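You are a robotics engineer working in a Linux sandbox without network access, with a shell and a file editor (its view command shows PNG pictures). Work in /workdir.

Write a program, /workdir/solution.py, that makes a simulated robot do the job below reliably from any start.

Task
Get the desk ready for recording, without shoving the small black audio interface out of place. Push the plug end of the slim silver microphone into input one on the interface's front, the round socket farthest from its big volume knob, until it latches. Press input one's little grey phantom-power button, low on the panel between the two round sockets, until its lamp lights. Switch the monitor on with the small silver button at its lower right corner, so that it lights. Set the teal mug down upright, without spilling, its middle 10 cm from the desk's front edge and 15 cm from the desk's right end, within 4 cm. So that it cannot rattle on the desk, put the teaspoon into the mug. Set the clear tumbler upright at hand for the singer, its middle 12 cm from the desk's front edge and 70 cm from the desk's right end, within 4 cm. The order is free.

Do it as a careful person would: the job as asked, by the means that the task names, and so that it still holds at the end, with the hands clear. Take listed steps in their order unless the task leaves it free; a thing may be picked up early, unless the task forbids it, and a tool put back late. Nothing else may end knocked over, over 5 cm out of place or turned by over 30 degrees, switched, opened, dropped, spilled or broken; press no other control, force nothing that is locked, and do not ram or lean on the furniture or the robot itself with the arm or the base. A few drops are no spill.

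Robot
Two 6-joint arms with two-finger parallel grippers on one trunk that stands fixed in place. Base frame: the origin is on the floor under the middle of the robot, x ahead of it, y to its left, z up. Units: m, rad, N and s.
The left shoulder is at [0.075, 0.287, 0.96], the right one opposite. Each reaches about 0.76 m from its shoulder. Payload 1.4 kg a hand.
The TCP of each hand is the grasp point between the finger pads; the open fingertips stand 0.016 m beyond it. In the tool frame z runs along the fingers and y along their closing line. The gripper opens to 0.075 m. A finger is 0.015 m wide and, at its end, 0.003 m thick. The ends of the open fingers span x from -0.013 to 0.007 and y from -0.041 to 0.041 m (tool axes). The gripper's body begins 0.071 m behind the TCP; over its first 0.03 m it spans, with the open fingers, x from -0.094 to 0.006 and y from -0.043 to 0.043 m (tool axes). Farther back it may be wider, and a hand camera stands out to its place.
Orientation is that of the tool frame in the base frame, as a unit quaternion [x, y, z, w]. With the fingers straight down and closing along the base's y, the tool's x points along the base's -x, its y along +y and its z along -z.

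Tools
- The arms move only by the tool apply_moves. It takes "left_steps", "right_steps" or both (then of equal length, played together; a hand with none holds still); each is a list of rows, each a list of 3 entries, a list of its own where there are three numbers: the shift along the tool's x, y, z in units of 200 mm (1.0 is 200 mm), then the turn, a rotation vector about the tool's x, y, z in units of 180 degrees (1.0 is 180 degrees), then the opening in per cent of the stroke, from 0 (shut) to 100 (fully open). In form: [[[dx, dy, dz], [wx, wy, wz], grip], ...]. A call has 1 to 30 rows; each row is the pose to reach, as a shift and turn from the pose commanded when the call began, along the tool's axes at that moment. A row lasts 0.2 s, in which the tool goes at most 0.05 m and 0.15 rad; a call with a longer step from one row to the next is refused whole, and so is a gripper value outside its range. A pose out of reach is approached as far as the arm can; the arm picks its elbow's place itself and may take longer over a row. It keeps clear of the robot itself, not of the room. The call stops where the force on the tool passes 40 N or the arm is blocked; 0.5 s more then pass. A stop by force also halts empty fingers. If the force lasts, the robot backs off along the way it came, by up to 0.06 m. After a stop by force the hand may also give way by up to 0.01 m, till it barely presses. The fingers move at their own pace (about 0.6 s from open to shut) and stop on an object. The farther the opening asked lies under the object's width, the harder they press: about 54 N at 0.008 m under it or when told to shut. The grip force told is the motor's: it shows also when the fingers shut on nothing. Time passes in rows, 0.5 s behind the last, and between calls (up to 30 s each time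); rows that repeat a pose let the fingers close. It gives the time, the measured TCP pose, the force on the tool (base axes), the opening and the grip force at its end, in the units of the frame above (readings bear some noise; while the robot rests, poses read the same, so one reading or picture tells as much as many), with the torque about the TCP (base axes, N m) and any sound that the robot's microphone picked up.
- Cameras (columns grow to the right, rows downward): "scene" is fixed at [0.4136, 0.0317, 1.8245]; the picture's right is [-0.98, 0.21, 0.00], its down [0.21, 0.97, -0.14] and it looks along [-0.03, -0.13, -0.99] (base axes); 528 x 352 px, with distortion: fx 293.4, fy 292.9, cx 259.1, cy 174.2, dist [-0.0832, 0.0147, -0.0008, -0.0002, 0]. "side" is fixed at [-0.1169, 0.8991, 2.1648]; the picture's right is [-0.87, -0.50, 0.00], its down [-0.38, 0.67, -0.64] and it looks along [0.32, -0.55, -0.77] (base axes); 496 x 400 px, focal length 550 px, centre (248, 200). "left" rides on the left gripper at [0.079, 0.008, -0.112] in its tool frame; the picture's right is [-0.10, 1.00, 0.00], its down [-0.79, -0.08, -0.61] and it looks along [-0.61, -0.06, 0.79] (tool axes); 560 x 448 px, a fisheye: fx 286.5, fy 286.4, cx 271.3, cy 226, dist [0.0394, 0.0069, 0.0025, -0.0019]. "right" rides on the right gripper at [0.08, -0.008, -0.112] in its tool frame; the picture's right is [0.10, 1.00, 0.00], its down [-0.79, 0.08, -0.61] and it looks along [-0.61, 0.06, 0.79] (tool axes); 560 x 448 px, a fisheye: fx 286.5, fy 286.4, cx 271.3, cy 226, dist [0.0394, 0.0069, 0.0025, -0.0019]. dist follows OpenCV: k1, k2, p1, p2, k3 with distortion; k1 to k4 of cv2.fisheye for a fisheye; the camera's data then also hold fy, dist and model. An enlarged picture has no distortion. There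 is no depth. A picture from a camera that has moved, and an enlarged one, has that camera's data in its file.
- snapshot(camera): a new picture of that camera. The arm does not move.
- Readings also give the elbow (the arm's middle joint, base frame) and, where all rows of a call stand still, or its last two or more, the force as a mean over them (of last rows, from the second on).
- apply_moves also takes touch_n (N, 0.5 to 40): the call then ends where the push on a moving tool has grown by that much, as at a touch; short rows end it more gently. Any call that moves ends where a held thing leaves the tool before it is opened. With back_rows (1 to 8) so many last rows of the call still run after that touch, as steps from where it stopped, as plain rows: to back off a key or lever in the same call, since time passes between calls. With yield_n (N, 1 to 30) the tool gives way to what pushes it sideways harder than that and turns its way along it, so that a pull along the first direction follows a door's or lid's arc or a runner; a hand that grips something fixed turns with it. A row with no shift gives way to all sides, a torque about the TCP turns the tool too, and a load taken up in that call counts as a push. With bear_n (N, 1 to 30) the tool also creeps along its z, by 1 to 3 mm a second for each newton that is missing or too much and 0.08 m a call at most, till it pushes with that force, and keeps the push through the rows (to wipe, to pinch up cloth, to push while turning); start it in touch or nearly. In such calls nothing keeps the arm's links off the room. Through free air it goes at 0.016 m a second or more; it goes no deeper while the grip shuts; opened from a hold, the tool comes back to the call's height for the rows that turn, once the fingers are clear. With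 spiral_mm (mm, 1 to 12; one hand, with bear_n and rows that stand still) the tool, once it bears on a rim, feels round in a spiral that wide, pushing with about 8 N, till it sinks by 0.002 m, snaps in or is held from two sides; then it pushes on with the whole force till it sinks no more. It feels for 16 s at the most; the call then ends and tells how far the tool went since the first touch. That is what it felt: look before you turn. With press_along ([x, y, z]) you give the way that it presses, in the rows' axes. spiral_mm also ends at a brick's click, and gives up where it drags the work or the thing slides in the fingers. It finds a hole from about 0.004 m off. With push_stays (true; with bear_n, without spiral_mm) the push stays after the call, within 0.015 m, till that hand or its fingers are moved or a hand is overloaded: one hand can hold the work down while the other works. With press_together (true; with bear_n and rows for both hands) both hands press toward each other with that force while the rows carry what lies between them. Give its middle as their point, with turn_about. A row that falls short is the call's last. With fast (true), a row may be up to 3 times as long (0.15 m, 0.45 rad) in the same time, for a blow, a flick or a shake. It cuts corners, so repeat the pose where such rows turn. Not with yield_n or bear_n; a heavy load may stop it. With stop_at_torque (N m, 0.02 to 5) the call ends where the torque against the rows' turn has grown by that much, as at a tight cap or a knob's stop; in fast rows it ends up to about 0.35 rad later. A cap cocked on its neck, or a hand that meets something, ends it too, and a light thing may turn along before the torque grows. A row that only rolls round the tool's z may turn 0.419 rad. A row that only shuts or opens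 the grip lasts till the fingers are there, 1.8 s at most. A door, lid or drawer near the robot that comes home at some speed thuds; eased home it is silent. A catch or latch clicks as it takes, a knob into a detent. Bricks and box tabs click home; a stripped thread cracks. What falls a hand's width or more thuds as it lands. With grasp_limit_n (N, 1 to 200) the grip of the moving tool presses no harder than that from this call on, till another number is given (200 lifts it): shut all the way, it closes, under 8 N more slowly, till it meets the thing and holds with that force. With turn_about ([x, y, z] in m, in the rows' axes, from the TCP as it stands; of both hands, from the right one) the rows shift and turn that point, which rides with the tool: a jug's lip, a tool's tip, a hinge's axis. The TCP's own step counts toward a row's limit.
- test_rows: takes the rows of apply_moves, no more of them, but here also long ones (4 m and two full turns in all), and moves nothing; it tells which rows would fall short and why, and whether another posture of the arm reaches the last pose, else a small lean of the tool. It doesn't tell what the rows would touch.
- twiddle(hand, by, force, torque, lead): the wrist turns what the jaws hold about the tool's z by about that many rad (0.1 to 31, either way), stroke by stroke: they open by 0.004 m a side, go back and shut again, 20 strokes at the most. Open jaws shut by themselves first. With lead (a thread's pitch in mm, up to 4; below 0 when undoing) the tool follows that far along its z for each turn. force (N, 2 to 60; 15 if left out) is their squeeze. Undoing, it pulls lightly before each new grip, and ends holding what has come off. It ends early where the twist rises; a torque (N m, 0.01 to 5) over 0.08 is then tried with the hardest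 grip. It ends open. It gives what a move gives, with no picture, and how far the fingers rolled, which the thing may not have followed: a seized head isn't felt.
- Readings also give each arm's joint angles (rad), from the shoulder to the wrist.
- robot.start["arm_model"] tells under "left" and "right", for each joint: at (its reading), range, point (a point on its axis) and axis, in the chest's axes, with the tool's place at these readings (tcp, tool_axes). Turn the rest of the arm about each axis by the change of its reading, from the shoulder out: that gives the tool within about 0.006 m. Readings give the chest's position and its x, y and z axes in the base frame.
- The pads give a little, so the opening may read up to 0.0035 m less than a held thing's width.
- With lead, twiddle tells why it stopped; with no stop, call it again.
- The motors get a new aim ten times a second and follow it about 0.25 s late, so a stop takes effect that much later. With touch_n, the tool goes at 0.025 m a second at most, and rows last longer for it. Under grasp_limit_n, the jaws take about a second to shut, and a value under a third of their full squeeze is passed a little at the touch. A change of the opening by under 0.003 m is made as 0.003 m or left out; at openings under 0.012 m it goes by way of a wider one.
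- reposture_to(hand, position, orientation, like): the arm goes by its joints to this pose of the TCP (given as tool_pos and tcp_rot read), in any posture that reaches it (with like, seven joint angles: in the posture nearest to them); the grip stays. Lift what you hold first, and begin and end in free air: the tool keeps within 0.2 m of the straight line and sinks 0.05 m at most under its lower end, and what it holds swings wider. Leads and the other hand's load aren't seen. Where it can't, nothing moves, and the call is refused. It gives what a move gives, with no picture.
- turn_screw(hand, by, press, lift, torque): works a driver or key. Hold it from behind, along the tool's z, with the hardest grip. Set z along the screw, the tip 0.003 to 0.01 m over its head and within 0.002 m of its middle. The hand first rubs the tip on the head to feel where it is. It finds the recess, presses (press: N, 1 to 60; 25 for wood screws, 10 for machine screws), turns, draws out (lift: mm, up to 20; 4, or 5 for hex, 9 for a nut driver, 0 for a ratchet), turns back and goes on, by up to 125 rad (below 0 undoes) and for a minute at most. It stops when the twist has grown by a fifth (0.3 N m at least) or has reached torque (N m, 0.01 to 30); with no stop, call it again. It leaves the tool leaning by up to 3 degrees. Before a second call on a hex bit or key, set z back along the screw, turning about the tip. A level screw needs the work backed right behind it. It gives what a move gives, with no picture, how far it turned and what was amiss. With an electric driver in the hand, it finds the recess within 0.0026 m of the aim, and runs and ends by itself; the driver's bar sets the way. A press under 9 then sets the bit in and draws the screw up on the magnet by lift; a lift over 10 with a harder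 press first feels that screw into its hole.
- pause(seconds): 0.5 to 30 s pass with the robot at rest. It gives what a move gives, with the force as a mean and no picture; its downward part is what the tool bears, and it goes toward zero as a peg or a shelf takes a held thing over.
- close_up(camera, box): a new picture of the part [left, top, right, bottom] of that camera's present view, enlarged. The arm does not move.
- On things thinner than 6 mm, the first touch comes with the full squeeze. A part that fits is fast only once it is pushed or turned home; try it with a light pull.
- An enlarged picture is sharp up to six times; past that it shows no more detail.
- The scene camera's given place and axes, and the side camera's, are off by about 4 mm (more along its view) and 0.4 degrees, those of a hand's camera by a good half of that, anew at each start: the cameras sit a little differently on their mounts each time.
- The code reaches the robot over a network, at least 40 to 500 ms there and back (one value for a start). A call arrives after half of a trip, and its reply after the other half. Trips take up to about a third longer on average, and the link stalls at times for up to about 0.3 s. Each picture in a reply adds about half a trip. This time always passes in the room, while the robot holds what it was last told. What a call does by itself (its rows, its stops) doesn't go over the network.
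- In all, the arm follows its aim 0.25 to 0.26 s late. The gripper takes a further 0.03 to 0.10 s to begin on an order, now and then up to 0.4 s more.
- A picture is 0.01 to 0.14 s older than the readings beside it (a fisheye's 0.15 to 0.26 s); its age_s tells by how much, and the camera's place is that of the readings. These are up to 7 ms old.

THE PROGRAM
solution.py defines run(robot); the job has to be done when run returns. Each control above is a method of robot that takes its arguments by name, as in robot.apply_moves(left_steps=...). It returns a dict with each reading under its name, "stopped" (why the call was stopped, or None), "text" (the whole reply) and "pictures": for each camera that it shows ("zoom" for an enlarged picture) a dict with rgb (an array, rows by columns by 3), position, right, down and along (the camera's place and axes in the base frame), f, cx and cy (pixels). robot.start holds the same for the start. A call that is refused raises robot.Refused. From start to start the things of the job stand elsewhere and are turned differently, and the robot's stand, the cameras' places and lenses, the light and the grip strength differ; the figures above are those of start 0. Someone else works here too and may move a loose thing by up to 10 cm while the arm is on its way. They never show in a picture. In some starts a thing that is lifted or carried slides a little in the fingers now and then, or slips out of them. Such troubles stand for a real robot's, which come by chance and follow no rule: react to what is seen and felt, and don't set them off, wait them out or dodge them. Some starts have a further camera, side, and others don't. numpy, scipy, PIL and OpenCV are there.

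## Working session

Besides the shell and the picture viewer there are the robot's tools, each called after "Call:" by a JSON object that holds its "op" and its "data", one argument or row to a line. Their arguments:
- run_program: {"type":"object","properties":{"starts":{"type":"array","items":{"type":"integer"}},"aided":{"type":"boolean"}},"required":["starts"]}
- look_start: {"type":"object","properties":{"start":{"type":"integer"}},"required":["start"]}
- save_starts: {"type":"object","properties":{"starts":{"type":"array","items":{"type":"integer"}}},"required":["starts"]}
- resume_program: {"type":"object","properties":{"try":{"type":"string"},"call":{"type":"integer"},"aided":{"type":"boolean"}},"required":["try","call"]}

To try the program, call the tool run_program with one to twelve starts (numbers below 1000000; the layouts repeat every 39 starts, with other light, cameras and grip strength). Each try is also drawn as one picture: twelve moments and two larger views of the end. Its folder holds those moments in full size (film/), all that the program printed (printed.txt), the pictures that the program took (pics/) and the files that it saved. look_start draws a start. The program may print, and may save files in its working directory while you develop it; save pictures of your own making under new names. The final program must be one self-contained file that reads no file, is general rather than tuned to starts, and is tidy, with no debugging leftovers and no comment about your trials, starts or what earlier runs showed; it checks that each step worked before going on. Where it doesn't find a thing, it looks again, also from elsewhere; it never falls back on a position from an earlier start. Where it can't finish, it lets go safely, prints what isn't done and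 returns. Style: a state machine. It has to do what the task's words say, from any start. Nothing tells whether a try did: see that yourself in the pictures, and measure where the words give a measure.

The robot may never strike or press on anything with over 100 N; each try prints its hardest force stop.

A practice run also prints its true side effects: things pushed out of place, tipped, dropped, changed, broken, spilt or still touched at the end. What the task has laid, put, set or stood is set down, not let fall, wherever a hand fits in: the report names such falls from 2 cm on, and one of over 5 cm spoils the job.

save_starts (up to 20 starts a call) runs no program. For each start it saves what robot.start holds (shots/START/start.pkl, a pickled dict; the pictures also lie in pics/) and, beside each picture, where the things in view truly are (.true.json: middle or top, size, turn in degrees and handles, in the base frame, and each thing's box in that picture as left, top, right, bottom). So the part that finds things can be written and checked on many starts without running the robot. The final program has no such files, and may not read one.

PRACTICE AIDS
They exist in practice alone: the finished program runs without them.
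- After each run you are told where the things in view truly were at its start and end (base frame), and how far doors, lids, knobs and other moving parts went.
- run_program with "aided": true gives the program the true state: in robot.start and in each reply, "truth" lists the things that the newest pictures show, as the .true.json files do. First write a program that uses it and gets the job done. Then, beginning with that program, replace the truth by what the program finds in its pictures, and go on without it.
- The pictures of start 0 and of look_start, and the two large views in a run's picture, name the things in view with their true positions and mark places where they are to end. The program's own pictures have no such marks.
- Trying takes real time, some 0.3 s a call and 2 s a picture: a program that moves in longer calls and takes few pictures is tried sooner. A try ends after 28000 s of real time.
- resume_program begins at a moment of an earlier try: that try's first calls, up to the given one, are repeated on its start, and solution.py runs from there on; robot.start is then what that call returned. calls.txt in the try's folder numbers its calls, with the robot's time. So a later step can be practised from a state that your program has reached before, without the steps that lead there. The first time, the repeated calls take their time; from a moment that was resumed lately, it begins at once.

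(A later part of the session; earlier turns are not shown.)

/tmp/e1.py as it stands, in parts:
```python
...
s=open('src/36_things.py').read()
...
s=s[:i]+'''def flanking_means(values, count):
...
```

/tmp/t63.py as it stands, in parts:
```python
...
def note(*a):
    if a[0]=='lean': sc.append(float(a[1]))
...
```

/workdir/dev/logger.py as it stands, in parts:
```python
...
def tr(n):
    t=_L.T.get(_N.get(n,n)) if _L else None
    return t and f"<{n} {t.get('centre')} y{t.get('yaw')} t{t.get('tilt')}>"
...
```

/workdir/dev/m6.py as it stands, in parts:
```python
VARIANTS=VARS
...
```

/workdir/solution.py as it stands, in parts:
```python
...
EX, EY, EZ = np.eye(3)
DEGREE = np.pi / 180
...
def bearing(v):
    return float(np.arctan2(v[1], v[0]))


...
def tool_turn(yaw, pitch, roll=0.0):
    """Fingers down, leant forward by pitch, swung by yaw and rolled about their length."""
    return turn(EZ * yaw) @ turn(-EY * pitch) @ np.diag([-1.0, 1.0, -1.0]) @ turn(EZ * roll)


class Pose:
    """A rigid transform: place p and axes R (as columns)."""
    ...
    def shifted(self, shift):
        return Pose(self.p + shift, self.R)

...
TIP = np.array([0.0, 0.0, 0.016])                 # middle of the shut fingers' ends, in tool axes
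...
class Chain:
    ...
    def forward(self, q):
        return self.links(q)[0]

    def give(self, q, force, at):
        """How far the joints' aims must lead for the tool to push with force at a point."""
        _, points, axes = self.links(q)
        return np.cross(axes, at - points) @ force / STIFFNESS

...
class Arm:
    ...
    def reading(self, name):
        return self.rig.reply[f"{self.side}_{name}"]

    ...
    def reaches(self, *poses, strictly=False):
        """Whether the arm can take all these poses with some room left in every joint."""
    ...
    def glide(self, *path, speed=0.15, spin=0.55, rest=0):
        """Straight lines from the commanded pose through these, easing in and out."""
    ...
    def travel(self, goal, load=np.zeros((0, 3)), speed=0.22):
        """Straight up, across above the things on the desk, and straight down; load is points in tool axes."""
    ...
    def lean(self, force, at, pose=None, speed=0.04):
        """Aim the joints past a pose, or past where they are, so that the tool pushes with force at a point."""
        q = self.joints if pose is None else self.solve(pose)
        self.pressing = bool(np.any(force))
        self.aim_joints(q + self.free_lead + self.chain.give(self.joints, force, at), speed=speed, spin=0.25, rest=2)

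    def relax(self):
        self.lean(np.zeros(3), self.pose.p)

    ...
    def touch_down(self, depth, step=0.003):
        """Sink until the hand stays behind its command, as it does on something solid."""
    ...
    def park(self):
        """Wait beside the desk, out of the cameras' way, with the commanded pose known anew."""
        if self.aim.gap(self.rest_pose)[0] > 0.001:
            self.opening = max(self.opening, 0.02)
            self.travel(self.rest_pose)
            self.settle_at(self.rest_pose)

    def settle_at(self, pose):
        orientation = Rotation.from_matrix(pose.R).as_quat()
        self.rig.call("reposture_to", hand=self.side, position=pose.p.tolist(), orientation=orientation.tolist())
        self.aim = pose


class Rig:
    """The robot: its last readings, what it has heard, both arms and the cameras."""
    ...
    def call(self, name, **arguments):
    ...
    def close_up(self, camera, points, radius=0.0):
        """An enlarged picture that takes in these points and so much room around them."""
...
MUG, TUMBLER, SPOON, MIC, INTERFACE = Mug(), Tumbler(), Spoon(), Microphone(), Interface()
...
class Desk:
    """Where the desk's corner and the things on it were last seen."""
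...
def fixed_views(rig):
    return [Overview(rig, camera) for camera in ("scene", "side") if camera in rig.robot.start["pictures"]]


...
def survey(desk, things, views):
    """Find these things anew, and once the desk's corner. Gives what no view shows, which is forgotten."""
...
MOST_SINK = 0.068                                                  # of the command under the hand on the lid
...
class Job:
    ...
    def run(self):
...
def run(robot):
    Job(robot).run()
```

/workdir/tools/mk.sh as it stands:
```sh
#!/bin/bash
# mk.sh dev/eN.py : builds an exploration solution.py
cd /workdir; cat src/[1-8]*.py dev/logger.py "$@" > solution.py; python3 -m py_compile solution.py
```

Call:
{"op": "run_program", "data": {
  "starts": [468,474,475,476,480,481,483,485,488,489,491,493]
}}

```text
start 468: the program ran to its end; ended at 481 s after 285 calls; force stops 0; side effects: none; picture: runs/075_start468/film.png
truly, at the start (base frame, m): audio interface middle [0.555, -0.057, 0.761], turned -84.0 degrees; mug middle [0.394, -0.339, 0.775], turned 103.0 degrees; desk front top [0.385, 0.25, 0.728], turned -90.0 degrees; teaspoon middle [0.336, -0.147, 0.735], turned 14.0 degrees; tumbler middle [0.449, 0.307, 0.774], turned -91.0 degrees; condenser microphone middle [0.332, 0.2, 0.738], turned -90.0 degrees; input one gain knob middle [0.48, 0.003, 0.78], turned to 0.0 degrees (shut 0.0, open 270.0); monitor mix knob middle [0.487, -0.058, 0.78], turned to 135.0 degrees (shut 0.0, open 270.0); input two gain knob middle [0.484, -0.04, 0.781], turned to 0.0 degrees (shut 0.0, open 270.0); main volume knob middle [0.492, -0.129, 0.776], turned to 45.0 degrees (shut 0.0, open 270.0); headphone volume knob middle [0.497, -0.158, 0.783], turned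 to 0.0 degrees (shut 0.0, open 270.0); headphone plug middle [0.502, -0.158, 0.755], turned -84.0 degrees; memory card middle [0.546, 0.182, 0.729], turned -78.0 degrees; enter key middle [0.584, 0.241, 0.736], slid to -0.0 (shut 0.0, open 0.002); keypad equals key middle [0.603, 0.241, 0.738], slid to -0.0 (shut 0.0, open 0.002); keypad zero key middle [0.583, 0.285, 0.736], slid to -0.0 (shut 0.0, open 0.002)
truly, at the end (base frame, m): audio interface middle [0.55, -0.054, 0.763], turned -85.0 degrees; mug middle [0.338, -0.261, 0.775], turned 106.0 degrees; desk front top [0.385, 0.25, 0.728], turned -90.0 degrees; teaspoon middle [0.357, -0.282, 0.795], turned 171.0 degrees; tumbler middle [0.382, 0.274, 0.774], turned -88.0 degrees
truly, parts that move: input one gain knob turns from 0 (shut) to 270 (open) degrees: 0 at the start, 0 to 0 on the way, 0 at the end; monitor mix knob turns from 0 (shut) to 270 (open) degrees: 135 at the start, 135 to 135 on the way, 135 at the end; input two gain knob turns from 0 (shut) to 270 (open) degrees: 0 at the start, 0 to 0 on the way, 0 at the end; main volume knob turns from 0 (shut) to 270 (open) degrees: 45 at the start, 45 to 45 on the way, 45 at the end; headphone volume knob turns from 0 (shut) to 270 (open) degrees: 0 at the start, 0 to 0 on the way, 0 at the end; enter key slides from 0 (shut) to 2 (open) mm: -0 at the start, -0 to -0 on the way, -0 at the end; keypad equals key slides from 0 (shut) to 2 (open) mm: -0 at the start, -0 to -0 on the way, -0 at the end; keypad zero key slides from 0 (shut) to 2 (open) mm: -0 at the start, -0 to -0 on the way, -0 at the end
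put_spoon_in_mug: the right arm stopped early: stopped in row 5 (right hand): the held thing left the tool; the commanded pose is now the measured one
set_tumbler: the tumbler has slipped in the hand
The desk is ready for recording.

start 474: the program ran to its end; ended at 466 s after 259 calls; force stops 0; side effects: none; picture: runs/075_start474/film.png
truly, at the start (base frame, m): audio interface middle [0.605, -0.057, 0.761], turned -84.0 degrees; mug middle [0.487, -0.361, 0.775], turned -130.0 degrees; desk front top [0.435, 0.25, 0.728], turned -90.0 degrees; teaspoon middle [0.358, -0.213, 0.735], turned 5.0 degrees; tumbler middle [0.481, 0.279, 0.774], turned -109.0 degrees; condenser microphone middle [0.382, 0.2, 0.738], turned -90.0 degrees; main volume knob middle [0.542, -0.129, 0.776], turned to 45.0 degrees (shut 0.0, open 270.0); monitor mix knob middle [0.537, -0.059, 0.78], turned to 135.0 degrees (shut 0.0, open 270.0); input two gain knob middle [0.534, -0.04, 0.781], turned to 0.0 degrees (shut 0.0, open 270.0); headphone plug middle [0.552, -0.158, 0.755], turned -84.0 degrees; memory card middle [0.596, 0.182, 0.729], turned -78.0 degrees
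truly, at the end (base frame, m): audio interface middle [0.6, -0.054, 0.763], turned -85.0 degrees; mug middle [0.397, -0.277, 0.775], turned -130.0 degrees; desk front top [0.435, 0.25, 0.728], turned -90.0 degrees; teaspoon middle [0.417, -0.264, 0.792], turned -180.0 degrees; tumbler middle [0.422, 0.278, 0.774], turned -108.0 degrees
truly, parts that move: main volume knob turns from 0 (shut) to 270 (open) degrees: 45 at the start, 45 to 45 on the way, 45 at the end; monitor mix knob turns from 0 (shut) to 270 (open) degrees: 135 at the start, 135 to 135 on the way, 135 at the end; input two gain knob turns from 0 (shut) to 270 (open) degrees: 0 at the start, 0 to 0 on the way, 0 at the end; monitor power button slides from 0 (shut) to 2 (open) mm: -0 at the start, -0 to 1.5 on the way, -0 at the end; right speaker power switch turns from -11 (shut) to 11 (open) degrees: -11 at the start, -11 to -11 on the way, -11 at the end; metronome weight slides from 0 (shut) to 70 (open) mm: 35 at the start, 35 to 35 on the way, 35 at the end; metronome pendulum turns from 0 (shut) to 32 (open) degrees: 0 at the start, 0 to 0 on the way, 0 at the end; metronome winding key turns from 0 (shut) to 360 (open) degrees: 0 at the start, 0 to 0 on the way, 0 at the end
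The desk is ready for recording.

start 475: the program ran to its end; ended at 379 s after 230 calls; force stops 0; side effects: phones plug was pushed out of place; picture: runs/075_start475/film.png
truly, at the start (base frame, m): audio interface middle [0.559, -0.061, 0.761], turned -79.0 degrees; mug middle [0.506, -0.289, 0.775], turned -47.0 degrees; desk front top [0.385, 0.25, 0.728], turned -90.0 degrees; teaspoon middle [0.317, -0.234, 0.735], turned -100.0 degrees; tumbler middle [0.415, 0.312, 0.774], turned -25.0 degrees; condenser microphone middle [0.332, 0.2, 0.738], turned -90.0 degrees; monitor mix knob middle [0.491, -0.069, 0.779], turned to 135.0 degrees (shut 0.0, open 270.0); headphone volume knob middle [0.51, -0.167, 0.783], turned to 0.0 degrees (shut 0.0, open 270.0); main volume knob middle [0.503, -0.139, 0.776], turned to 45.0 degrees (shut 0.0, open 270.0); input two gain knob middle [0.487, -0.051, 0.78], turned to 0.0 degrees (shut 0.0, open 270.0); input one gain knob middle [0.478, -0.008, 0.779], turned to 0.0 degrees (shut 0.0, open 270.0); headphone plug middle [0.515, -0.167, 0.755], turned -79.0 degrees; memory card middle [0.546, 0.182, 0.729], turned -78.0 degrees; right speaker power switch middle [0.72, -0.133, 1.109], turned to -11.0 degrees (shut -11.0, open 11.0)
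truly, at the end (base frame, m): audio interface middle [0.553, -0.065, 0.752], turned -81.0 degrees; mug middle [0.355, -0.274, 0.775], turned -48.0 degrees; desk front top [0.385, 0.25, 0.728], turned -90.0 degrees; teaspoon middle [0.355, -0.263, 0.794], turned -169.0 degrees; tumbler middle [0.365, 0.278, 0.774], turned -24.0 degrees
truly, parts that move: monitor mix knob turns from 0 (shut) to 270 (open) degrees: 135 at the start, 135 to 135 on the way, 135 at the end; headphone volume knob turns from 0 (shut) to 270 (open) degrees: 0 at the start, 0 to 0 on the way, 0 at the end; main volume knob turns from 0 (shut) to 270 (open) degrees: 45 at the start, 45 to 45 on the way, 45 at the end; input two gain knob turns from 0 (shut) to 270 (open) degrees: 0 at the start, 0 to 0 on the way, 0 at the end; input one gain knob turns from 0 (shut) to 270 (open) degrees: 0 at the start, 0 to 0 on the way, 0 at the end; right speaker power switch turns from -11 (shut) to 11 (open) degrees: -11 at the start, -11 to -11 on the way, -11 at the end; metronome weight slides from 0 (shut) to 70 (open) mm: 35 at the start, 35 to 35 on the way, 35 at the end; metronome pendulum turns from 0 (shut) to 32 (open) degrees: 0 at the start, 0 to 0 on the way, 0 at the end
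The desk is ready for recording.

start 476: the program ran to its end; ended at 486 s after 251 calls; force stops 0; side effects: none; picture: runs/075_start476/film.png
truly, at the start (base frame, m): audio interface middle [0.555, -0.107, 0.761], turned -84.0 degrees; mug middle [0.441, -0.293, 0.775], turned -76.0 degrees; desk front top [0.385, 0.2, 0.728], turned -90.0 degrees; teaspoon middle [0.318, -0.211, 0.735], turned -98.0 degrees; tumbler middle [0.416, 0.321, 0.774], turned 134.0 degrees; condenser microphone middle [0.332, 0.15, 0.738], turned -90.0 degrees; monitor mix knob middle [0.487, -0.109, 0.78], turned to 135.0 degrees (shut 0.0, open 270.0); input two gain knob middle [0.484, -0.09, 0.781], turned to 0.0 degrees (shut 0.0, open 270.0); main volume knob middle [0.492, -0.179, 0.776], turned to 45.0 degrees (shut 0.0, open 270.0); headphone volume knob middle [0.497, -0.208, 0.783], turned to 0.0 degrees (shut 0.0, open 270.0); input one gain knob middle [0.48, -0.047, 0.78], turned to 0.0 degrees (shut 0.0, open 270.0); headphone plug middle [0.502, -0.208, 0.755], turned -84.0 degrees; memory card middle [0.546, 0.132, 0.729], turned -78.0 degrees; enter key middle [0.584, 0.19, 0.736], slid to -0.0 (shut 0.0, open 0.002); right speaker power switch middle [0.72, -0.183, 1.109], turned to -11.0 degrees (shut -11.0, open 11.0); keypad point key middle [0.584, 0.208, 0.736], slid to -0.0 (shut 0.0, open 0.002)
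truly, at the end (base frame, m): audio interface middle [0.55, -0.105, 0.763], turned -85.0 degrees; mug middle [0.354, -0.324, 0.775], turned -76.0 degrees; desk front top [0.385, 0.2, 0.728], turned -90.0 degrees; teaspoon middle [0.366, -0.31, 0.797], turned -154.0 degrees; tumbler middle [0.374, 0.238, 0.774], turned 137.0 degrees
truly, parts that move: monitor mix knob turns from 0 (shut) to 270 (open) degrees: 135 at the start, 135 to 135 on the way, 135 at the end; input two gain knob turns from 0 (shut) to 270 (open) degrees: 0 at the start, 0 to 0 on the way, 0 at the end; main volume knob turns from 0 (shut) to 270 (open) degrees: 45 at the start, 45 to 45 on the way, 45 at the end; headphone volume knob turns from 0 (shut) to 270 (open) degrees: 0 at the start, 0 to 0 on the way, 0 at the end; input one gain knob turns from 0 (shut) to 270 (open) degrees: 0 at the start, 0 to 0 on the way, 0 at the end; enter key slides from 0 (shut) to 2 (open) mm: -0 at the start, -0 to -0 on the way, -0 at the end; right speaker power switch turns from -11 (shut) to 11 (open) degrees: -11 at the start, -11 to -11 on the way, -11 at the end; keypad point key slides from 0 (shut) to 2 (open) mm: -0 at the start, -0 to -0 on the way, -0 at the end
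put_spoon_in_mug: the right arm stopped early: stopped in row 7 (right hand): the held thing left the tool; the commanded pose is now the measured one
The desk is ready for recording.

start 480: the program ran to its end; ended at 453 s after 229 calls; force stops 0; side effects: none; picture: runs/075_start480/film.png
truly, at the start (base frame, m): audio interface middle [0.605, -0.107, 0.761], turned -84.0 degrees; mug middle [0.445, -0.343, 0.775], turned 109.0 degrees; desk front top [0.435, 0.2, 0.728], turned -90.0 degrees; teaspoon middle [0.361, -0.071, 0.735], turned 142.0 degrees; tumbler middle [0.486, 0.351, 0.774], turned -55.0 degrees; condenser microphone middle [0.382, 0.15, 0.738], turned -90.0 degrees; monitor mix knob middle [0.537, -0.109, 0.78], turned to 135.0 degrees (shut 0.0, open 270.0); input two gain knob middle [0.534, -0.09, 0.781], turned to 0.0 degrees (shut 0.0, open 270.0); main volume knob middle [0.542, -0.179, 0.776], turned to 45.0 degrees (shut 0.0, open 270.0); headphone volume knob middle [0.547, -0.208, 0.783], turned to 0.0 degrees (shut 0.0, open 270.0); input one gain knob middle [0.53, -0.047, 0.78], turned to 0.0 degrees (shut 0.0, open 270.0); headphone plug middle [0.552, -0.208, 0.755], turned -84.0 degrees; memory card middle [0.596, 0.132, 0.729], turned -78.0 degrees
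truly, at the end (base frame, m): audio interface middle [0.6, -0.105, 0.763], turned -85.0 degrees; mug middle [0.398, -0.309, 0.775], turned 111.0 degrees; desk front top [0.435, 0.2, 0.728], turned -90.0 degrees; teaspoon middle [0.423, -0.328, 0.797], turned 164.0 degrees; tumbler middle [0.422, 0.226, 0.774], turned -53.0 degrees
truly, parts that move: monitor mix knob turns from 0 (shut) to 270 (open) degrees: 135 at the start, 135 to 135 on the way, 135 at the end; input two gain knob turns from 0 (shut) to 270 (open) degrees: 0 at the start, 0 to 0 on the way, 0 at the end; main volume knob turns from 0 (shut) to 270 (open) degrees: 45 at the start, 45 to 45 on the way, 45 at the end; headphone volume knob turns from 0 (shut) to 270 (open) degrees: 0 at the start, 0 to 0 on the way, 0 at the end; input one gain knob turns from 0 (shut) to 270 (open) degrees: 0 at the start, 0 to 0 on the way, 0 at the end; monitor power button slides from 0 (shut) to 2 (open) mm: -0 at the start, -0 to 1.1 on the way, -0 at the end; enter key slides from 0 (shut) to 2 (open) mm: -0 at the start, -0 to -0 on the way, -0 at the end; keypad equals key slides from 0 (shut) to 2 (open) mm: -0 at the start, -0 to -0 on the way, -0 at the end
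The desk is ready for recording.

start 481: the program ran to its end; ended at 474 s after 308 calls; force stops 0; side effects: none; picture: runs/075_start481/film.png
truly, at the start (base frame, m): audio interface middle [0.555, -0.057, 0.761], turned -84.0 degrees; mug middle [0.419, -0.352, 0.775], turned 156.0 degrees; desk front top [0.385, 0.25, 0.728], turned -90.0 degrees; teaspoon middle [0.323, -0.232, 0.735], turned 153.0 degrees; tumbler middle [0.495, 0.368, 0.774], turned -2.0 degrees; headphone volume knob middle [0.497, -0.158, 0.783], turned to 0.0 degrees (shut 0.0, open 270.0); main volume knob middle [0.492, -0.129, 0.776], turned to 45.0 degrees (shut 0.0, open 270.0); condenser microphone middle [0.332, 0.2, 0.738], turned -90.0 degrees; monitor mix knob middle [0.487, -0.059, 0.78], turned to 135.0 degrees (shut 0.0, open 270.0); headphone plug middle [0.502, -0.158, 0.755], turned -84.0 degrees; input two gain knob middle [0.484, -0.04, 0.781], turned to 0.0 degrees (shut 0.0, open 270.0); input one gain knob middle [0.48, 0.003, 0.78], turned to 0.0 degrees (shut 0.0, open 270.0); memory card middle [0.546, 0.182, 0.729], turned -78.0 degrees; right speaker power switch middle [0.72, -0.133, 1.109], turned to -11.0 degrees (shut -11.0, open 11.0)
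truly, at the end (base frame, m): audio interface middle [0.55, -0.054, 0.763], turned -85.0 degrees; mug middle [0.343, -0.261, 0.775], turned 153.0 degrees; desk front top [0.385, 0.25, 0.728], turned -90.0 degrees; teaspoon middle [0.371, -0.273, 0.795], turned 177.0 degrees; tumbler middle [0.374, 0.265, 0.774], turned -6.0 degrees
truly, parts that move: headphone volume knob turns from 0 (shut) to 270 (open) degrees: 0 at the start, 0 to 0 on the way, 0 at the end; main volume knob turns from 0 (shut) to 270 (open) degrees: 45 at the start, 45 to 45 on the way, 45 at the end; monitor mix knob turns from 0 (shut) to 270 (open) degrees: 135 at the start, 135 to 135 on the way, 135 at the end; input two gain knob turns from 0 (shut) to 270 (open) degrees: 0 at the start, 0 to 0 on the way, 0 at the end; input one gain knob turns from 0 (shut) to 270 (open) degrees: 0 at the start, 0 to 0 on the way, 0 at the end; right speaker power switch turns from -11 (shut) to 11 (open) degrees: -11 at the start, -11 to -11 on the way, -11 at the end; metronome stop slide slides from 0 (shut) to 20 (open) mm: 0 at the start, 0 to 0 on the way, 0 at the end; metronome weight slides from 0 (shut) to 70 (open) mm: 35 at the start, 35 to 35 on the way, 35 at the end
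put_spoon_in_mug: the right arm stopped early: stopped in row 6 (right hand): the held thing left the tool; the commanded pose is now the measured one
set_tumbler: the tumbler is not in sight
set_tumbler: the tumbler has slipped in the hand
The desk is ready for recording.

start 483: the program ran to its end; ended at 381 s after 223 calls; force stops 0; side effects: interface was pushed out of place; picture: runs/075_start483/film.png
truly, at the start (base frame, m): audio interface middle [0.605, -0.057, 0.761], turned -84.0 degrees; mug middle [0.466, -0.368, 0.775], turned -32.0 degrees; desk front top [0.435, 0.25, 0.728], turned -90.0 degrees; teaspoon middle [0.392, -0.192, 0.735], turned -68.0 degrees; tumbler middle [0.501, 0.324, 0.774], turned -171.0 degrees; condenser microphone middle [0.382, 0.2, 0.738], turned -90.0 degrees; headphone volume knob middle [0.547, -0.158, 0.783], turned to 0.0 degrees (shut 0.0, open 270.0); main volume knob middle [0.542, -0.129, 0.776], turned to 45.0 degrees (shut 0.0, open 270.0); monitor mix knob middle [0.537, -0.059, 0.78], turned to 135.0 degrees (shut 0.0, open 270.0); input two gain knob middle [0.534, -0.04, 0.781], turned to 0.0 degrees (shut 0.0, open 270.0); headphone plug middle [0.552, -0.158, 0.755], turned -84.0 degrees; input one gain knob middle [0.53, 0.003, 0.78], turned to 0.0 degrees (shut 0.0, open 270.0)
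truly, at the end (base frame, m): audio interface middle [0.598, -0.052, 0.751], turned -86.0 degrees; mug middle [0.414, -0.277, 0.775], turned -32.0 degrees; desk front top [0.435, 0.25, 0.728], turned -90.0 degrees; teaspoon middle [0.416, -0.271, 0.797], turned 168.0 degrees; tumbler middle [0.418, 0.28, 0.774], turned -166.0 degrees
truly, parts that move: headphone volume knob turns from 0 (shut) to 270 (open) degrees: 0 at the start, 0 to 0 on the way, 0 at the end; main volume knob turns from 0 (shut) to 270 (open) degrees: 45 at the start, 45 to 45 on the way, 45 at the end; monitor mix knob turns from 0 (shut) to 270 (open) degrees: 135 at the start, 135 to 135 on the way, 135 at the end; input two gain knob turns from 0 (shut) to 270 (open) degrees: 0 at the start, 0 to 0 on the way, 0 at the end; input one gain knob turns from 0 (shut) to 270 (open) degrees: 0 at the start, 0 to 0 on the way, 0 at the end; right speaker power switch turns from -11 (shut) to 11 (open) degrees: -11 at the start, -11 to -11 on the way, -11 at the end; metronome weight slides from 0 (shut) to 70 (open) mm: 35 at the start, 35 to 35 on the way, 35 at the end; metronome pendulum turns from 0 (shut) to 32 (open) degrees: 0 at the start, 0 to 0 on the way, 0 at the end
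The desk is ready for recording.

start 485: the program ran to its end; ended at 354 s after 215 calls; force stops 0; side effects: none; picture: runs/075_start485/film.png
truly, at the start (base frame, m): audio interface middle [0.605, -0.107, 0.761], turned -84.0 degrees; mug middle [0.457, -0.402, 0.775], turned -83.0 degrees; desk front top [0.435, 0.2, 0.728], turned -90.0 degrees; teaspoon middle [0.399, -0.193, 0.735], turned -68.0 degrees; tumbler middle [0.55, 0.369, 0.774], turned 164.0 degrees; condenser microphone middle [0.382, 0.15, 0.738], turned -90.0 degrees; monitor mix knob middle [0.537, -0.109, 0.78], turned to 135.0 degrees (shut 0.0, open 270.0); input two gain knob middle [0.534, -0.09, 0.781], turned to 0.0 degrees (shut 0.0, open 270.0); main volume knob middle [0.542, -0.179, 0.776], turned to 45.0 degrees (shut 0.0, open 270.0); headphone volume knob middle [0.547, -0.208, 0.783], turned to 0.0 degrees (shut 0.0, open 270.0); input one gain knob middle [0.53, -0.047, 0.78], turned to 0.0 degrees (shut 0.0, open 270.0); headphone plug middle [0.552, -0.208, 0.755], turned -84.0 degrees; memory card middle [0.596, 0.132, 0.729], turned -78.0 degrees
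truly, at the end (base frame, m): audio interface middle [0.6, -0.105, 0.763], turned -85.0 degrees; mug middle [0.405, -0.33, 0.775], turned -83.0 degrees; desk front top [0.435, 0.2, 0.728], turned -90.0 degrees; teaspoon middle [0.419, -0.317, 0.797], turned 164.0 degrees; tumbler middle [0.425, 0.23, 0.774], turned 166.0 degrees
truly, parts that move: monitor mix knob turns from 0 (shut) to 270 (open) degrees: 135 at the start, 135 to 135 on the way, 135 at the end; input two gain knob turns from 0 (shut) to 270 (open) degrees: 0 at the start, 0 to 0 on the way, 0 at the end; main volume knob turns from 0 (shut) to 270 (open) degrees: 45 at the start, 45 to 45 on the way, 45 at the end; headphone volume knob turns from 0 (shut) to 270 (open) degrees: 0 at the start, 0 to 0 on the way, 0 at the end; input one gain knob turns from 0 (shut) to 270 (open) degrees: 0 at the start, 0 to 0 on the way, 0 at the end; right speaker power switch turns from -11 (shut) to 11 (open) degrees: -11 at the start, -11 to -11 on the way, -11 at the end; enter key slides from 0 (shut) to 2 (open) mm: -0 at the start, -0 to -0 on the way, -0 at the end; metronome weight slides from 0 (shut) to 70 (open) mm: 35 at the start, 35 to 35 on the way, 35 at the end
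The desk is ready for recording.

start 488: the program ran to its end; ended at 506 s after 316 calls; force stops 0; side effects: none; picture: runs/075_start488/film.png
truly, at the start (base frame, m): audio interface middle [0.509, -0.061, 0.761], turned -79.0 degrees; mug middle [0.397, -0.24, 0.775], turned -71.0 degrees; desk front top [0.335, 0.25, 0.728], turned -90.0 degrees; teaspoon middle [0.255, -0.206, 0.735], turned -126.0 degrees; tumbler middle [0.428, 0.377, 0.774], turned 15.0 degrees; condenser microphone middle [0.282, 0.2, 0.738], turned -90.0 degrees; input one gain knob middle [0.428, -0.008, 0.779], turned to 0.0 degrees (shut 0.0, open 270.0); input two gain knob middle [0.437, -0.051, 0.78], turned to 0.0 degrees (shut 0.0, open 270.0); memory card middle [0.496, 0.182, 0.729], turned -78.0 degrees; monitor mix knob middle [0.441, -0.069, 0.779], turned to 135.0 degrees (shut 0.0, open 270.0); enter key middle [0.534, 0.24, 0.736], slid to -0.0 (shut 0.0, open 0.002); keypad point key middle [0.534, 0.258, 0.736], slid to -0.0 (shut 0.0, open 0.002); keypad equals key middle [0.553, 0.241, 0.738], slid to -0.0 (shut 0.0, open 0.002); keypad zero key middle [0.533, 0.284, 0.736], slid to -0.0 (shut 0.0, open 0.002); keypad three key middle [0.553, 0.258, 0.738], slid to -0.0 (shut 0.0, open 0.002); keypad two key middle [0.552, 0.276, 0.738], slid to -0.0 (shut 0.0, open 0.002)
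truly, at the end (base frame, m): audio interface middle [0.505, -0.06, 0.763], turned -80.0 degrees; mug middle [0.308, -0.276, 0.775], turned -73.0 degrees; desk front top [0.335, 0.25, 0.728], turned -90.0 degrees; teaspoon middle [0.314, -0.262, 0.793], turned -161.0 degrees; tumbler middle [0.32, 0.286, 0.774], turned 15.0 degrees; wireless mouse middle [0.34, 0.67, 0.752], turned -90.0 degrees; mouse pad middle [0.34, 0.67, 0.729], turned -90.0 degrees; right mouse button middle [0.369, 0.654, 0.762], slid to -0.0 (shut 0.0, open 0.001); scroll wheel middle [0.37, 0.67, 0.76], turned to 0.0 degrees (shut 0.0, open 360.0); left mouse button middle [0.369, 0.686, 0.762], slid to -0.0 (shut 0.0, open 0.001)
truly, parts that move: input one gain knob turns from 0 (shut) to 270 (open) degrees: 0 at the start, 0 to 0 on the way, 0 at the end; input two gain knob turns from 0 (shut) to 270 (open) degrees: 0 at the start, 0 to 0 on the way, 0 at the end; monitor mix knob turns from 0 (shut) to 270 (open) degrees: 135 at the start, 135 to 135 on the way, 135 at the end; enter key slides from 0 (shut) to 2 (open) mm: -0 at the start, -0 to -0 on the way, -0 at the end; keypad point key slides from 0 (shut) to 2 (open) mm: -0 at the start, -0 to -0 on the way, -0 at the end; keypad equals key slides from 0 (shut) to 2 (open) mm: -0 at the start, -0 to -0 on the way, -0 at the end; keypad zero key slides from 0 (shut) to 2 (open) mm: -0 at the start, -0 to -0 on the way, -0 at the end; keypad three key slides from 0 (shut) to 2 (open) mm: -0 at the start, -0 to -0 on the way, -0 at the end
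set_mug: the mug has slipped in the hand
plug_in: the microphone has rolled
The desk is ready for recording.

start 489: the program ran to its end; ended at 418 s after 261 calls; force stops 0; side effects: none; picture: runs/075_start489/film.png
truly, at the start (base frame, m): audio interface middle [0.505, -0.057, 0.761], turned -84.0 degrees; mug middle [0.456, -0.269, 0.775], turned 75.0 degrees; desk front top [0.335, 0.25, 0.728], turned -90.0 degrees; teaspoon middle [0.237, -0.178, 0.735], turned -95.0 degrees; tumbler middle [0.392, 0.285, 0.774], turned 3.0 degrees; headphone volume knob middle [0.447, -0.158, 0.783], turned to 0.0 degrees (shut 0.0, open 270.0); condenser microphone middle [0.282, 0.2, 0.738], turned -90.0 degrees; main volume knob middle [0.442, -0.129, 0.776], turned to 45.0 degrees (shut 0.0, open 270.0); monitor mix knob middle [0.437, -0.059, 0.78], turned to 135.0 degrees (shut 0.0, open 270.0); headphone plug middle [0.452, -0.158, 0.755], turned -84.0 degrees; input two gain knob middle [0.434, -0.04, 0.781], turned to 0.0 degrees (shut 0.0, open 270.0); input one gain knob middle [0.43, 0.003, 0.78], turned to 0.0 degrees (shut 0.0, open 270.0); memory card middle [0.496, 0.182, 0.729], turned -78.0 degrees; enter key middle [0.534, 0.24, 0.736], slid to -0.0 (shut 0.0, open 0.002); keypad point key middle [0.534, 0.258, 0.736], slid to -0.0 (shut 0.0, open 0.002); right speaker power switch middle [0.67, -0.133, 1.109], turned to -11.0 degrees (shut -11.0, open 11.0)
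truly, at the end (base frame, m): audio interface middle [0.5, -0.054, 0.763], turned -85.0 degrees; mug middle [0.302, -0.261, 0.775], turned 77.0 degrees; desk front top [0.335, 0.25, 0.728], turned -90.0 degrees; teaspoon middle [0.312, -0.276, 0.795], turned -170.0 degrees; tumbler middle [0.323, 0.275, 0.774], turned 2.0 degrees; wireless mouse middle [0.34, 0.67, 0.752], turned -90.0 degrees; mouse pad middle [0.34, 0.67, 0.729], turned -90.0 degrees; right mouse button middle [0.369, 0.654, 0.762], slid to -0.0 (shut 0.0, open 0.001); scroll wheel middle [0.37, 0.67, 0.76], turned to 0.0 degrees (shut 0.0, open 360.0); left mouse button middle [0.369, 0.686, 0.762], slid to -0.0 (shut 0.0, open 0.001)
truly, parts that move: headphone volume knob turns from 0 (shut) to 270 (open) degrees: 0 at the start, 0 to 0 on the way, 0 at the end; main volume knob turns from 0 (shut) to 270 (open) degrees: 45 at the start, 45 to 45 on the way, 45 at the end; monitor mix knob turns from 0 (shut) to 270 (open) degrees: 135 at the start, 135 to 135 on the way, 135 at the end; input two gain knob turns from 0 (shut) to 270 (open) degrees: 0 at the start, 0 to 0 on the way, 0 at the end; input one gain knob turns from 0 (shut) to 270 (open) degrees: 0 at the start, 0 to 0 on the way, 0 at the end; enter key slides from 0 (shut) to 2 (open) mm: -0 at the start, -0 to -0 on the way, -0 at the end; keypad point key slides from 0 (shut) to 2 (open) mm: -0 at the start, -0 to -0 on the way, -0 at the end; right speaker power switch turns from -11 (shut) to 11 (open) degrees: -11 at the start, -11 to -11 on the way, -11 at the end
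The desk is ready for recording.

start 491: the program ran to its end; ended at 448 s after 257 calls; force stops 0; side effects: none; picture: runs/075_start491/film.png
truly, at the start (base frame, m): audio interface middle [0.605, -0.057, 0.761], turned -84.0 degrees; mug middle [0.53, -0.272, 0.775], turned -103.0 degrees; desk front top [0.435, 0.25, 0.728], turned -90.0 degrees; teaspoon middle [0.405, -0.236, 0.735], turned -45.0 degrees; tumbler middle [0.521, 0.187, 0.774], turned -2.0 degrees; condenser microphone middle [0.382, 0.2, 0.738], turned -90.0 degrees; headphone volume knob middle [0.547, -0.158, 0.783], turned to 0.0 degrees (shut 0.0, open 270.0); main volume knob middle [0.542, -0.129, 0.776], turned to 45.0 degrees (shut 0.0, open 270.0); monitor mix knob middle [0.537, -0.059, 0.78], turned to 135.0 degrees (shut 0.0, open 270.0); input two gain knob middle [0.534, -0.04, 0.781], turned to 0.0 degrees (shut 0.0, open 270.0); headphone plug middle [0.552, -0.158, 0.755], turned -84.0 degrees; input one gain knob middle [0.53, 0.003, 0.78], turned to 0.0 degrees (shut 0.0, open 270.0)
truly, at the end (base frame, m): audio interface middle [0.597, -0.061, 0.752], turned -86.0 degrees; mug middle [0.393, -0.281, 0.775], turned -107.0 degrees; desk front top [0.435, 0.25, 0.728], turned -90.0 degrees; teaspoon middle [0.413, -0.266, 0.795], turned -174.0 degrees; tumbler middle [0.416, 0.274, 0.774], turned -3.0 degrees
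truly, parts that move: headphone volume knob turns from 0 (shut) to 270 (open) degrees: 0 at the start, 0 to 0 on the way, 0 at the end; main volume knob turns from 0 (shut) to 270 (open) degrees: 45 at the start, 45 to 45 on the way, 45 at the end; monitor mix knob turns from 0 (shut) to 270 (open) degrees: 135 at the start, 135 to 135 on the way, 135 at the end; input two gain knob turns from 0 (shut) to 270 (open) degrees: 0 at the start, 0 to 0 on the way, 0 at the end; input one gain knob turns from 0 (shut) to 270 (open) degrees: 0 at the start, 0 to 0 on the way, 0 at the end; right speaker power switch turns from -11 (shut) to 11 (open) degrees: -11 at the start, -11 to -11 on the way, -11 at the end; metronome weight slides from 0 (shut) to 70 (open) mm: 35 at the start, 35 to 35 on the way, 35 at the end; metronome pendulum turns from 0 (shut) to 32 (open) degrees: 0 at the start, 0 to 0 on the way, 0 at the end
The desk is ready for recording.

start 493: the program ran to its end; ended at 462 s after 233 calls; force stops 0; side effects: none; picture: runs/075_start493/film.png
truly, at the start (base frame, m): audio interface middle [0.605, -0.107, 0.761], turned -84.0 degrees; mug middle [0.43, -0.272, 0.775], turned -178.0 degrees; desk front top [0.435, 0.2, 0.728], turned -90.0 degrees; teaspoon middle [0.405, -0.131, 0.735], turned -106.0 degrees; tumbler middle [0.537, 0.103, 0.774], turned 65.0 degrees; condenser microphone middle [0.382, 0.15, 0.738], turned -90.0 degrees; monitor mix knob middle [0.537, -0.109, 0.78], turned to 135.0 degrees (shut 0.0, open 270.0); input two gain knob middle [0.534, -0.09, 0.781], turned to 0.0 degrees (shut 0.0, open 270.0); main volume knob middle [0.542, -0.179, 0.776], turned to 45.0 degrees (shut 0.0,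 open 270.0); headphone volume knob middle [0.547, -0.208, 0.783], turned to 0.0 degrees (shut 0.0, open 270.0); headphone plug middle [0.552, -0.208, 0.755], turned -84.0 degrees; memory card middle [0.596, 0.132, 0.729], turned -78.0 degrees
truly, at the end (base frame, m): audio interface middle [0.6, -0.104, 0.763], turned -85.0 degrees; mug middle [0.389, -0.312, 0.775], turned -175.0 degrees; desk front top [0.435, 0.2, 0.728], turned -90.0 degrees; teaspoon middle [0.424, -0.307, 0.797], turned -176.0 degrees; tumbler middle [0.419, 0.231, 0.774], turned 59.0 degrees
truly, parts that move: monitor mix knob turns from 0 (shut) to 270 (open) degrees: 135 at the start, 135 to 135 on the way, 135 at the end; input two gain knob turns from 0 (shut) to 270 (open) degrees: 0 at the start, 0 to 0 on the way, 0 at the end; main volume knob turns from 0 (shut) to 270 (open) degrees: 45 at the start, 45 to 45 on the way, 45 at the end; headphone volume knob turns from 0 (shut) to 270 (open) degrees: 0 at the start, 0 to 0 on the way, 0 at the end; monitor power button slides from 0 (shut) to 2 (open) mm: -0 at the start, -0 to 1.5 on the way, -0 at the end; right speaker power switch turns from -11 (shut) to 11 (open) degrees: -11 at the start, -11 to -11 on the way, -11 at the end; enter key slides from 0 (shut) to 2 (open) mm: -0 at the start, -0 to -0 on the way, -0 at the end; keypad equals key slides from 0 (shut) to 2 (open) mm: -0 at the start, -0 to -0 on the way, -0 at the end
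The desk is ready for recording.
```

```bash
cd /workdir; head -c 600 runs/075_start483/calls.txt; cat > /tmp/t80.py <<'E'
import pickle,glob,numpy as np,os,sys
np.set_printoptions(precision=1,suppress=True,linewidth=200)
for d in sys.argv[1:]:
    L=pickle.load(open(d+'/log.pkl','rb')); t=0; held=False; rows=[]
    for i,(n,k,r) in enumerate(L):
        by=r.get('by',[])
        if 'bear_on_lid' in by: held=True; rows=[]
        if not held or 'right_tool_pos' not in r: continue
        rows.append((r['time'],np.array(r['right_tool_pos'])*1e3,np.array(r['left_tool_pos'])*1e3,[b for b in by[1:6] if b not in('glide','aim_joints','play','call','g')][:1],r.get('heard','')))
        if rows[-1][1][2]<rows[0][1][2]-4 and len(rows)>1 and rows[-1][1][2]<rows[-2][1][2]-2: break
    else: continue
    T=rows[-1][0]
    print(d[-11:],'%ds'%(T-rows[0][0]),' '.join('%s%s@%.1f%s'%(r[3][0][:6] if r[3] else '?','*'*bool(r[4]),r[0]-T,str(np.round(r[1]-q[1],1)).replace(' ','_').replace('__','_') if np.abs(r[1]-q[1]).max()>0.25 else '') for q,r in list(zip(rows,rows[1:]))[-7:]))
E
python3 /tmp/t80.py runs/064_* runs/066_* runs/068_start312 runs/068_start325 runs/069_start333 runs/074_start439
```

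```text
1 0.8 s reposture_to
2 1.8 s reposture_to
3 6.9 s apply_moves
4 8.0 s apply_moves
5 8.9 s reposture_to
6 10.4 s apply_moves
7 10.6 s close_up
8 11.6 s apply_moves
9 16.7 s apply_moves
10 17.8 s apply_moves
11 18.7 s reposture_to
12 20.2 s apply_moves
13 20.4 s close_up
14 21.4 s apply_moves
15 21.6 s close_up
16 21.9 s close_up
17 22.2 s close_up
18 23.2 s close_up
19 25.6 s close_up
20 26.1 s close_up
21 27.6 s close_up
22 30.2 s close_up
23 38.0 s apply_moves
24 40.5 s apply_moves
25 42.0 s apply_moves
26 42.2 s close_up
27 46.0 s apply_moves
28 46.1 s close_up
29 49.2 s apply_moves
30 50.3 /064_start0 521s run_up@-14.6 run_up@-13.2 run_up@-10.8 run_up@-9.4 run_up@-7.0 lean@-5.2 stroke*@0.0[-4.4_-5.4_-7._]
064_start10 433s lean@-11.5 stroke*@-8.5 back@-7.1[0.3_0.1_0._] run_up@-5.9 run_up@-3.7 run_up@-2.2 run_up@0.0[-3.9_-4.2_-5.6]
064_start11 127s lean@-13.7 stroke*@-10.6 back@-9.1 run_up@-8.0 run_up@-5.7 lean@-3.0 stroke*@0.0[-12.2_-9._-21.9]
064_start18 60s lean@-9.8 stroke*@-7.8[_0.3_-0.1_-0.1] back@-6.5 run_up@-5.5 run_up@-3.3 run_up@-2.1 run_up@0.0[-5.3_-3.3_-6.8]
/064_start2 196s run_up@-11.3 run_up@-9.1 run_up@-7.9 run_up@-5.7 run_up@-4.6 run_up@-2.4 lean@0.0[-3.1_-4.6_-7.4]
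064_start30 108s stroke*@-11.7[_1.1_-0.1_-0.2] back@-10.2 run_up@-9.1 run_up@-6.7 lean@-3.9 stroke*@-1.2 run_up@0.0[-2.8_-4.2_-8.2]
064_start34 356s run_up@-10.1 run_up@-8.9 run_up@-6.8 run_up@-5.6 run_up@-3.4 run_up@-2.2 run_up@0.0[-0.8_-4.1_-6.5]
/064_start5 398s run_up@-12.1 run_up@-9.9 lean@-7.7 stroke*@-4.7[-0.3_-0.9_-1._] back@-3.2[_0.1_-0.5_-0.1] run_up@-2.2[_1.4_-4.1_-1.5] run_up@0.0[-0.4_-2.3_-3._]
/064_start9 106s back@-12.2 run_up@-11.0 run_up@-8.5 run_up@-6.5 run_up@-4.1 lean@-2.3 stroke*@0.0[-3._-5.7_-9.2]
/066_start0 405s run_up@-11.8 run_up@-9.4 run_up@-7.5 run_up@-5.1 run_up@-3.7 run_up@-1.4 run_up@0.0[-0.8_-6.4_-7.2]
066_start27 75s run_up@-9.9 run_up@-7.7 lean@-6.2 go*@-4.8 back@-3.4 run_up@-2.2 run_up@0.0[-3.5_-4._-8.1]
/066_start3 449s go*@-9.6 back@-8.2 run_up@-7.1 run_up@-4.9 lean@-3.1 go*@-1.4 back@0.0[-3.6_-4.6_-6.6]
066_start30 334s run_up@-11.4 run_up@-10.1 run_up@-7.7 run_up@-6.0 run_up@-3.7 run_up@-2.3 run_up@0.0[-4.4_-3.8_-7.6]
/066_start9 181s run_up@-12.4 run_up@-10.4 run_up@-7.9 run_up@-6.5 run_up@-4.1 lean@-1.6 go@0.0[-5.8_-5.3_-8.4]
68_start312 73s run_up@-10.7 run_up@-8.4 lean@-6.8 step_t@-4.9 run_up@-3.9[-0.1_0.4_0.2] run_up@-1.7 lean@0.0[-3.3_-4.2_-7.8]
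68_start325 152s step_t@-11.9 run_up@-10.5 run_up@-8.0 lean@-6.1[0.3_0.2_0.1] lean*@-3.5[0.8_0.4_0.4] lean@-1.6 grip@0.0[-4.1_-3.6_-6.7]
69_start333 22s step_t@-11.2 run_up@-9.8 run_up@-7.7 lean@-5.8 stroke*@-3.2 step_t@-1.8 press_@0.0[-3.9_-4.6_-9.3]
74_start439 134s step_t@-12.8 run_up@-11.4 run_up@-8.9 lean@-6.9 step_t@-4.1 run_up@-2.6 run_up@0.0[-2.8_-5.4_-7.3]
```

```bash
cd /workdir && cat > tools/mkx.py <<'E'
"""mkx.py TEMPLATE 'VARIANTS' start... : builds an experiment; the i-th start gets variant i mod n."""
import sys,glob,pickle,subprocess
tpl,variants,starts=sys.argv[1],sys.argv[2],sys.argv[3:]
keys={}
for i,s in enumerate(starts):
    f=sorted(glob.glob(f'/workdir/runs/*_start{s}/log.pkl'),key=lambda f:__import__('os').path.getsize(f))[0]
    keys[round(float(pickle.load(open(f,'rb'))[0][2]['pictures']['scene']['position'][0]),4)]=i
assert len(keys)==len(starts)
open('/tmp/x.py','w').write(f'KEYS={keys}\nVARIANTS={variants}\n'+open(tpl).read())
subprocess.run(['/workdir/tools/mk.sh','/tmp/x.py'],check=True)
E
cat > dev/x1.py <<'E'
def hold(rig,desk,a,n,side,back,force):
    arm, panel = rig.right, desk.panel()
    spot = panel([a, 0.0215, n])
    turns = (tool_turn(*np.radians([yaw, 70 - 0.3 * yaw, 38])) for yaw in range(80, 35, -5))
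    poses = (Pose(spot - R @ TIP, R) for R in turns)
    pose = next((pose for pose in poses if arm.reaches(pose.shifted([0.008, 0.008, 0.045]), pose)), None)
    arm.opening = 0.0
    arm.travel(pose.shifted(0.05 * EZ))
    arm.glide(pose.shifted(0.035 * EZ), speed=0.03, rest=2)
    arm.touch_down(0.06, 0.004)
    way=-EZ+side*panel.R[:,0]-back*panel.R[:,2]; joints=arm.joints
    sink = (arm.chain.forward(joints).p - arm.chain.forward(joints + arm.chain.give(joints, way, arm.pose(TIP))).p)[2]
    for f in (3,force):
        try: arm.lean(min(f,MOST_SINK/sink)*way,arm.pose(TIP))
        except Setback as e: note('SETBACK',e)
    rig.call('pause',seconds=0.6)
    note('hold',min(force,MOST_SINK/sink),(arm.pose(TIP)-spot)*1e3,np.array(arm.reading('wrist_force')),tr('box'),tr('headphone plug'))
def main(robot):
    rig=Rig(robot); desk=Desk()
    for a in rig.arms.values(): a.settle_at(a.pose)
    for a in rig.arms.values(): a.park()
    survey(desk,(INTERFACE,),fixed_views(rig)); arm,left,panel=rig.right,rig.left,desk.panel()
    name,a,n,side,back,force=VARIANTS[KEYS[round(robot.start['pictures']['scene']['position'][0],4)]%len(VARIANTS)]
    leg=np.r_[panel([0.185,0,0.015])[:2],0.745]
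    yaw=bearing(-panel.R[:,2])
    view=next(p for p in (Pose(np.r_[panel([0.03,0,d])[:2],z],tool_turn(yaw-0.45,pitch*DEGREE)) for z in (0.80,0.82,0.85) for pitch in (35,25,15) for d in (0.09,0.07)) if left.reaches(p,p.shifted([0.02,0.02,0.02]),strictly=True))
    left.opening=0.07; left.travel(view)
    def pic(tag):
        try: rig.close_up('left',leg,0.04)
        except Setback as e: note('nopic',e)
        note('pic',tag,tr('box'),tr('headphone plug'))
    pic('free')
    hold(rig,desk,a/1e3,n/1e3,side,back,force); t0=robot.t; p0=arm.pose(TIP); pic('held'); last=t0; k=0
    aim=left.aim
    while robot.t-t0<400:
        k+=1
        left.glide(aim.shifted([-0.0,0.025,0.02]),aim.shifted([0.01,0.0,0.03]),aim,speed=0.04,rest=1)
        d=(arm.pose(TIP)-p0)*1e3
        if d[2]<-2.5*(a+14)/50: break
        if robot.t-last>25: last=robot.t; note('z',d); pic(round(robot.t-t0))
    pic('end')
    note('RESULT',name,'COL' if robot.T['audio interface']['centre'][2]<0.756 else 'ok',round(robot.t-t0),d,tr('box'),tr('headphone plug'))
    arm.relax(); arm.glide(arm.aim.shifted(0.04*EZ),speed=0.06); pic('off')
E
python3 tools/mkx.py dev/x1.py "[('base',72,-35,-0.05,0,13),('fl',30,-22,0,0,13)]" 0 1 2 5 18 27 30 6 11 28 && grep -n "^KEYS" solution.py
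```

```text
2435:KEYS={0.4136: 0, 0.5019: 1, 0.5605: 2, 0.6494: 3, 0.2443: 4, 0.71: 5, 0.0451: 6, 0.2782: 7, 0.1917: 8, 0.2902: 9}
```

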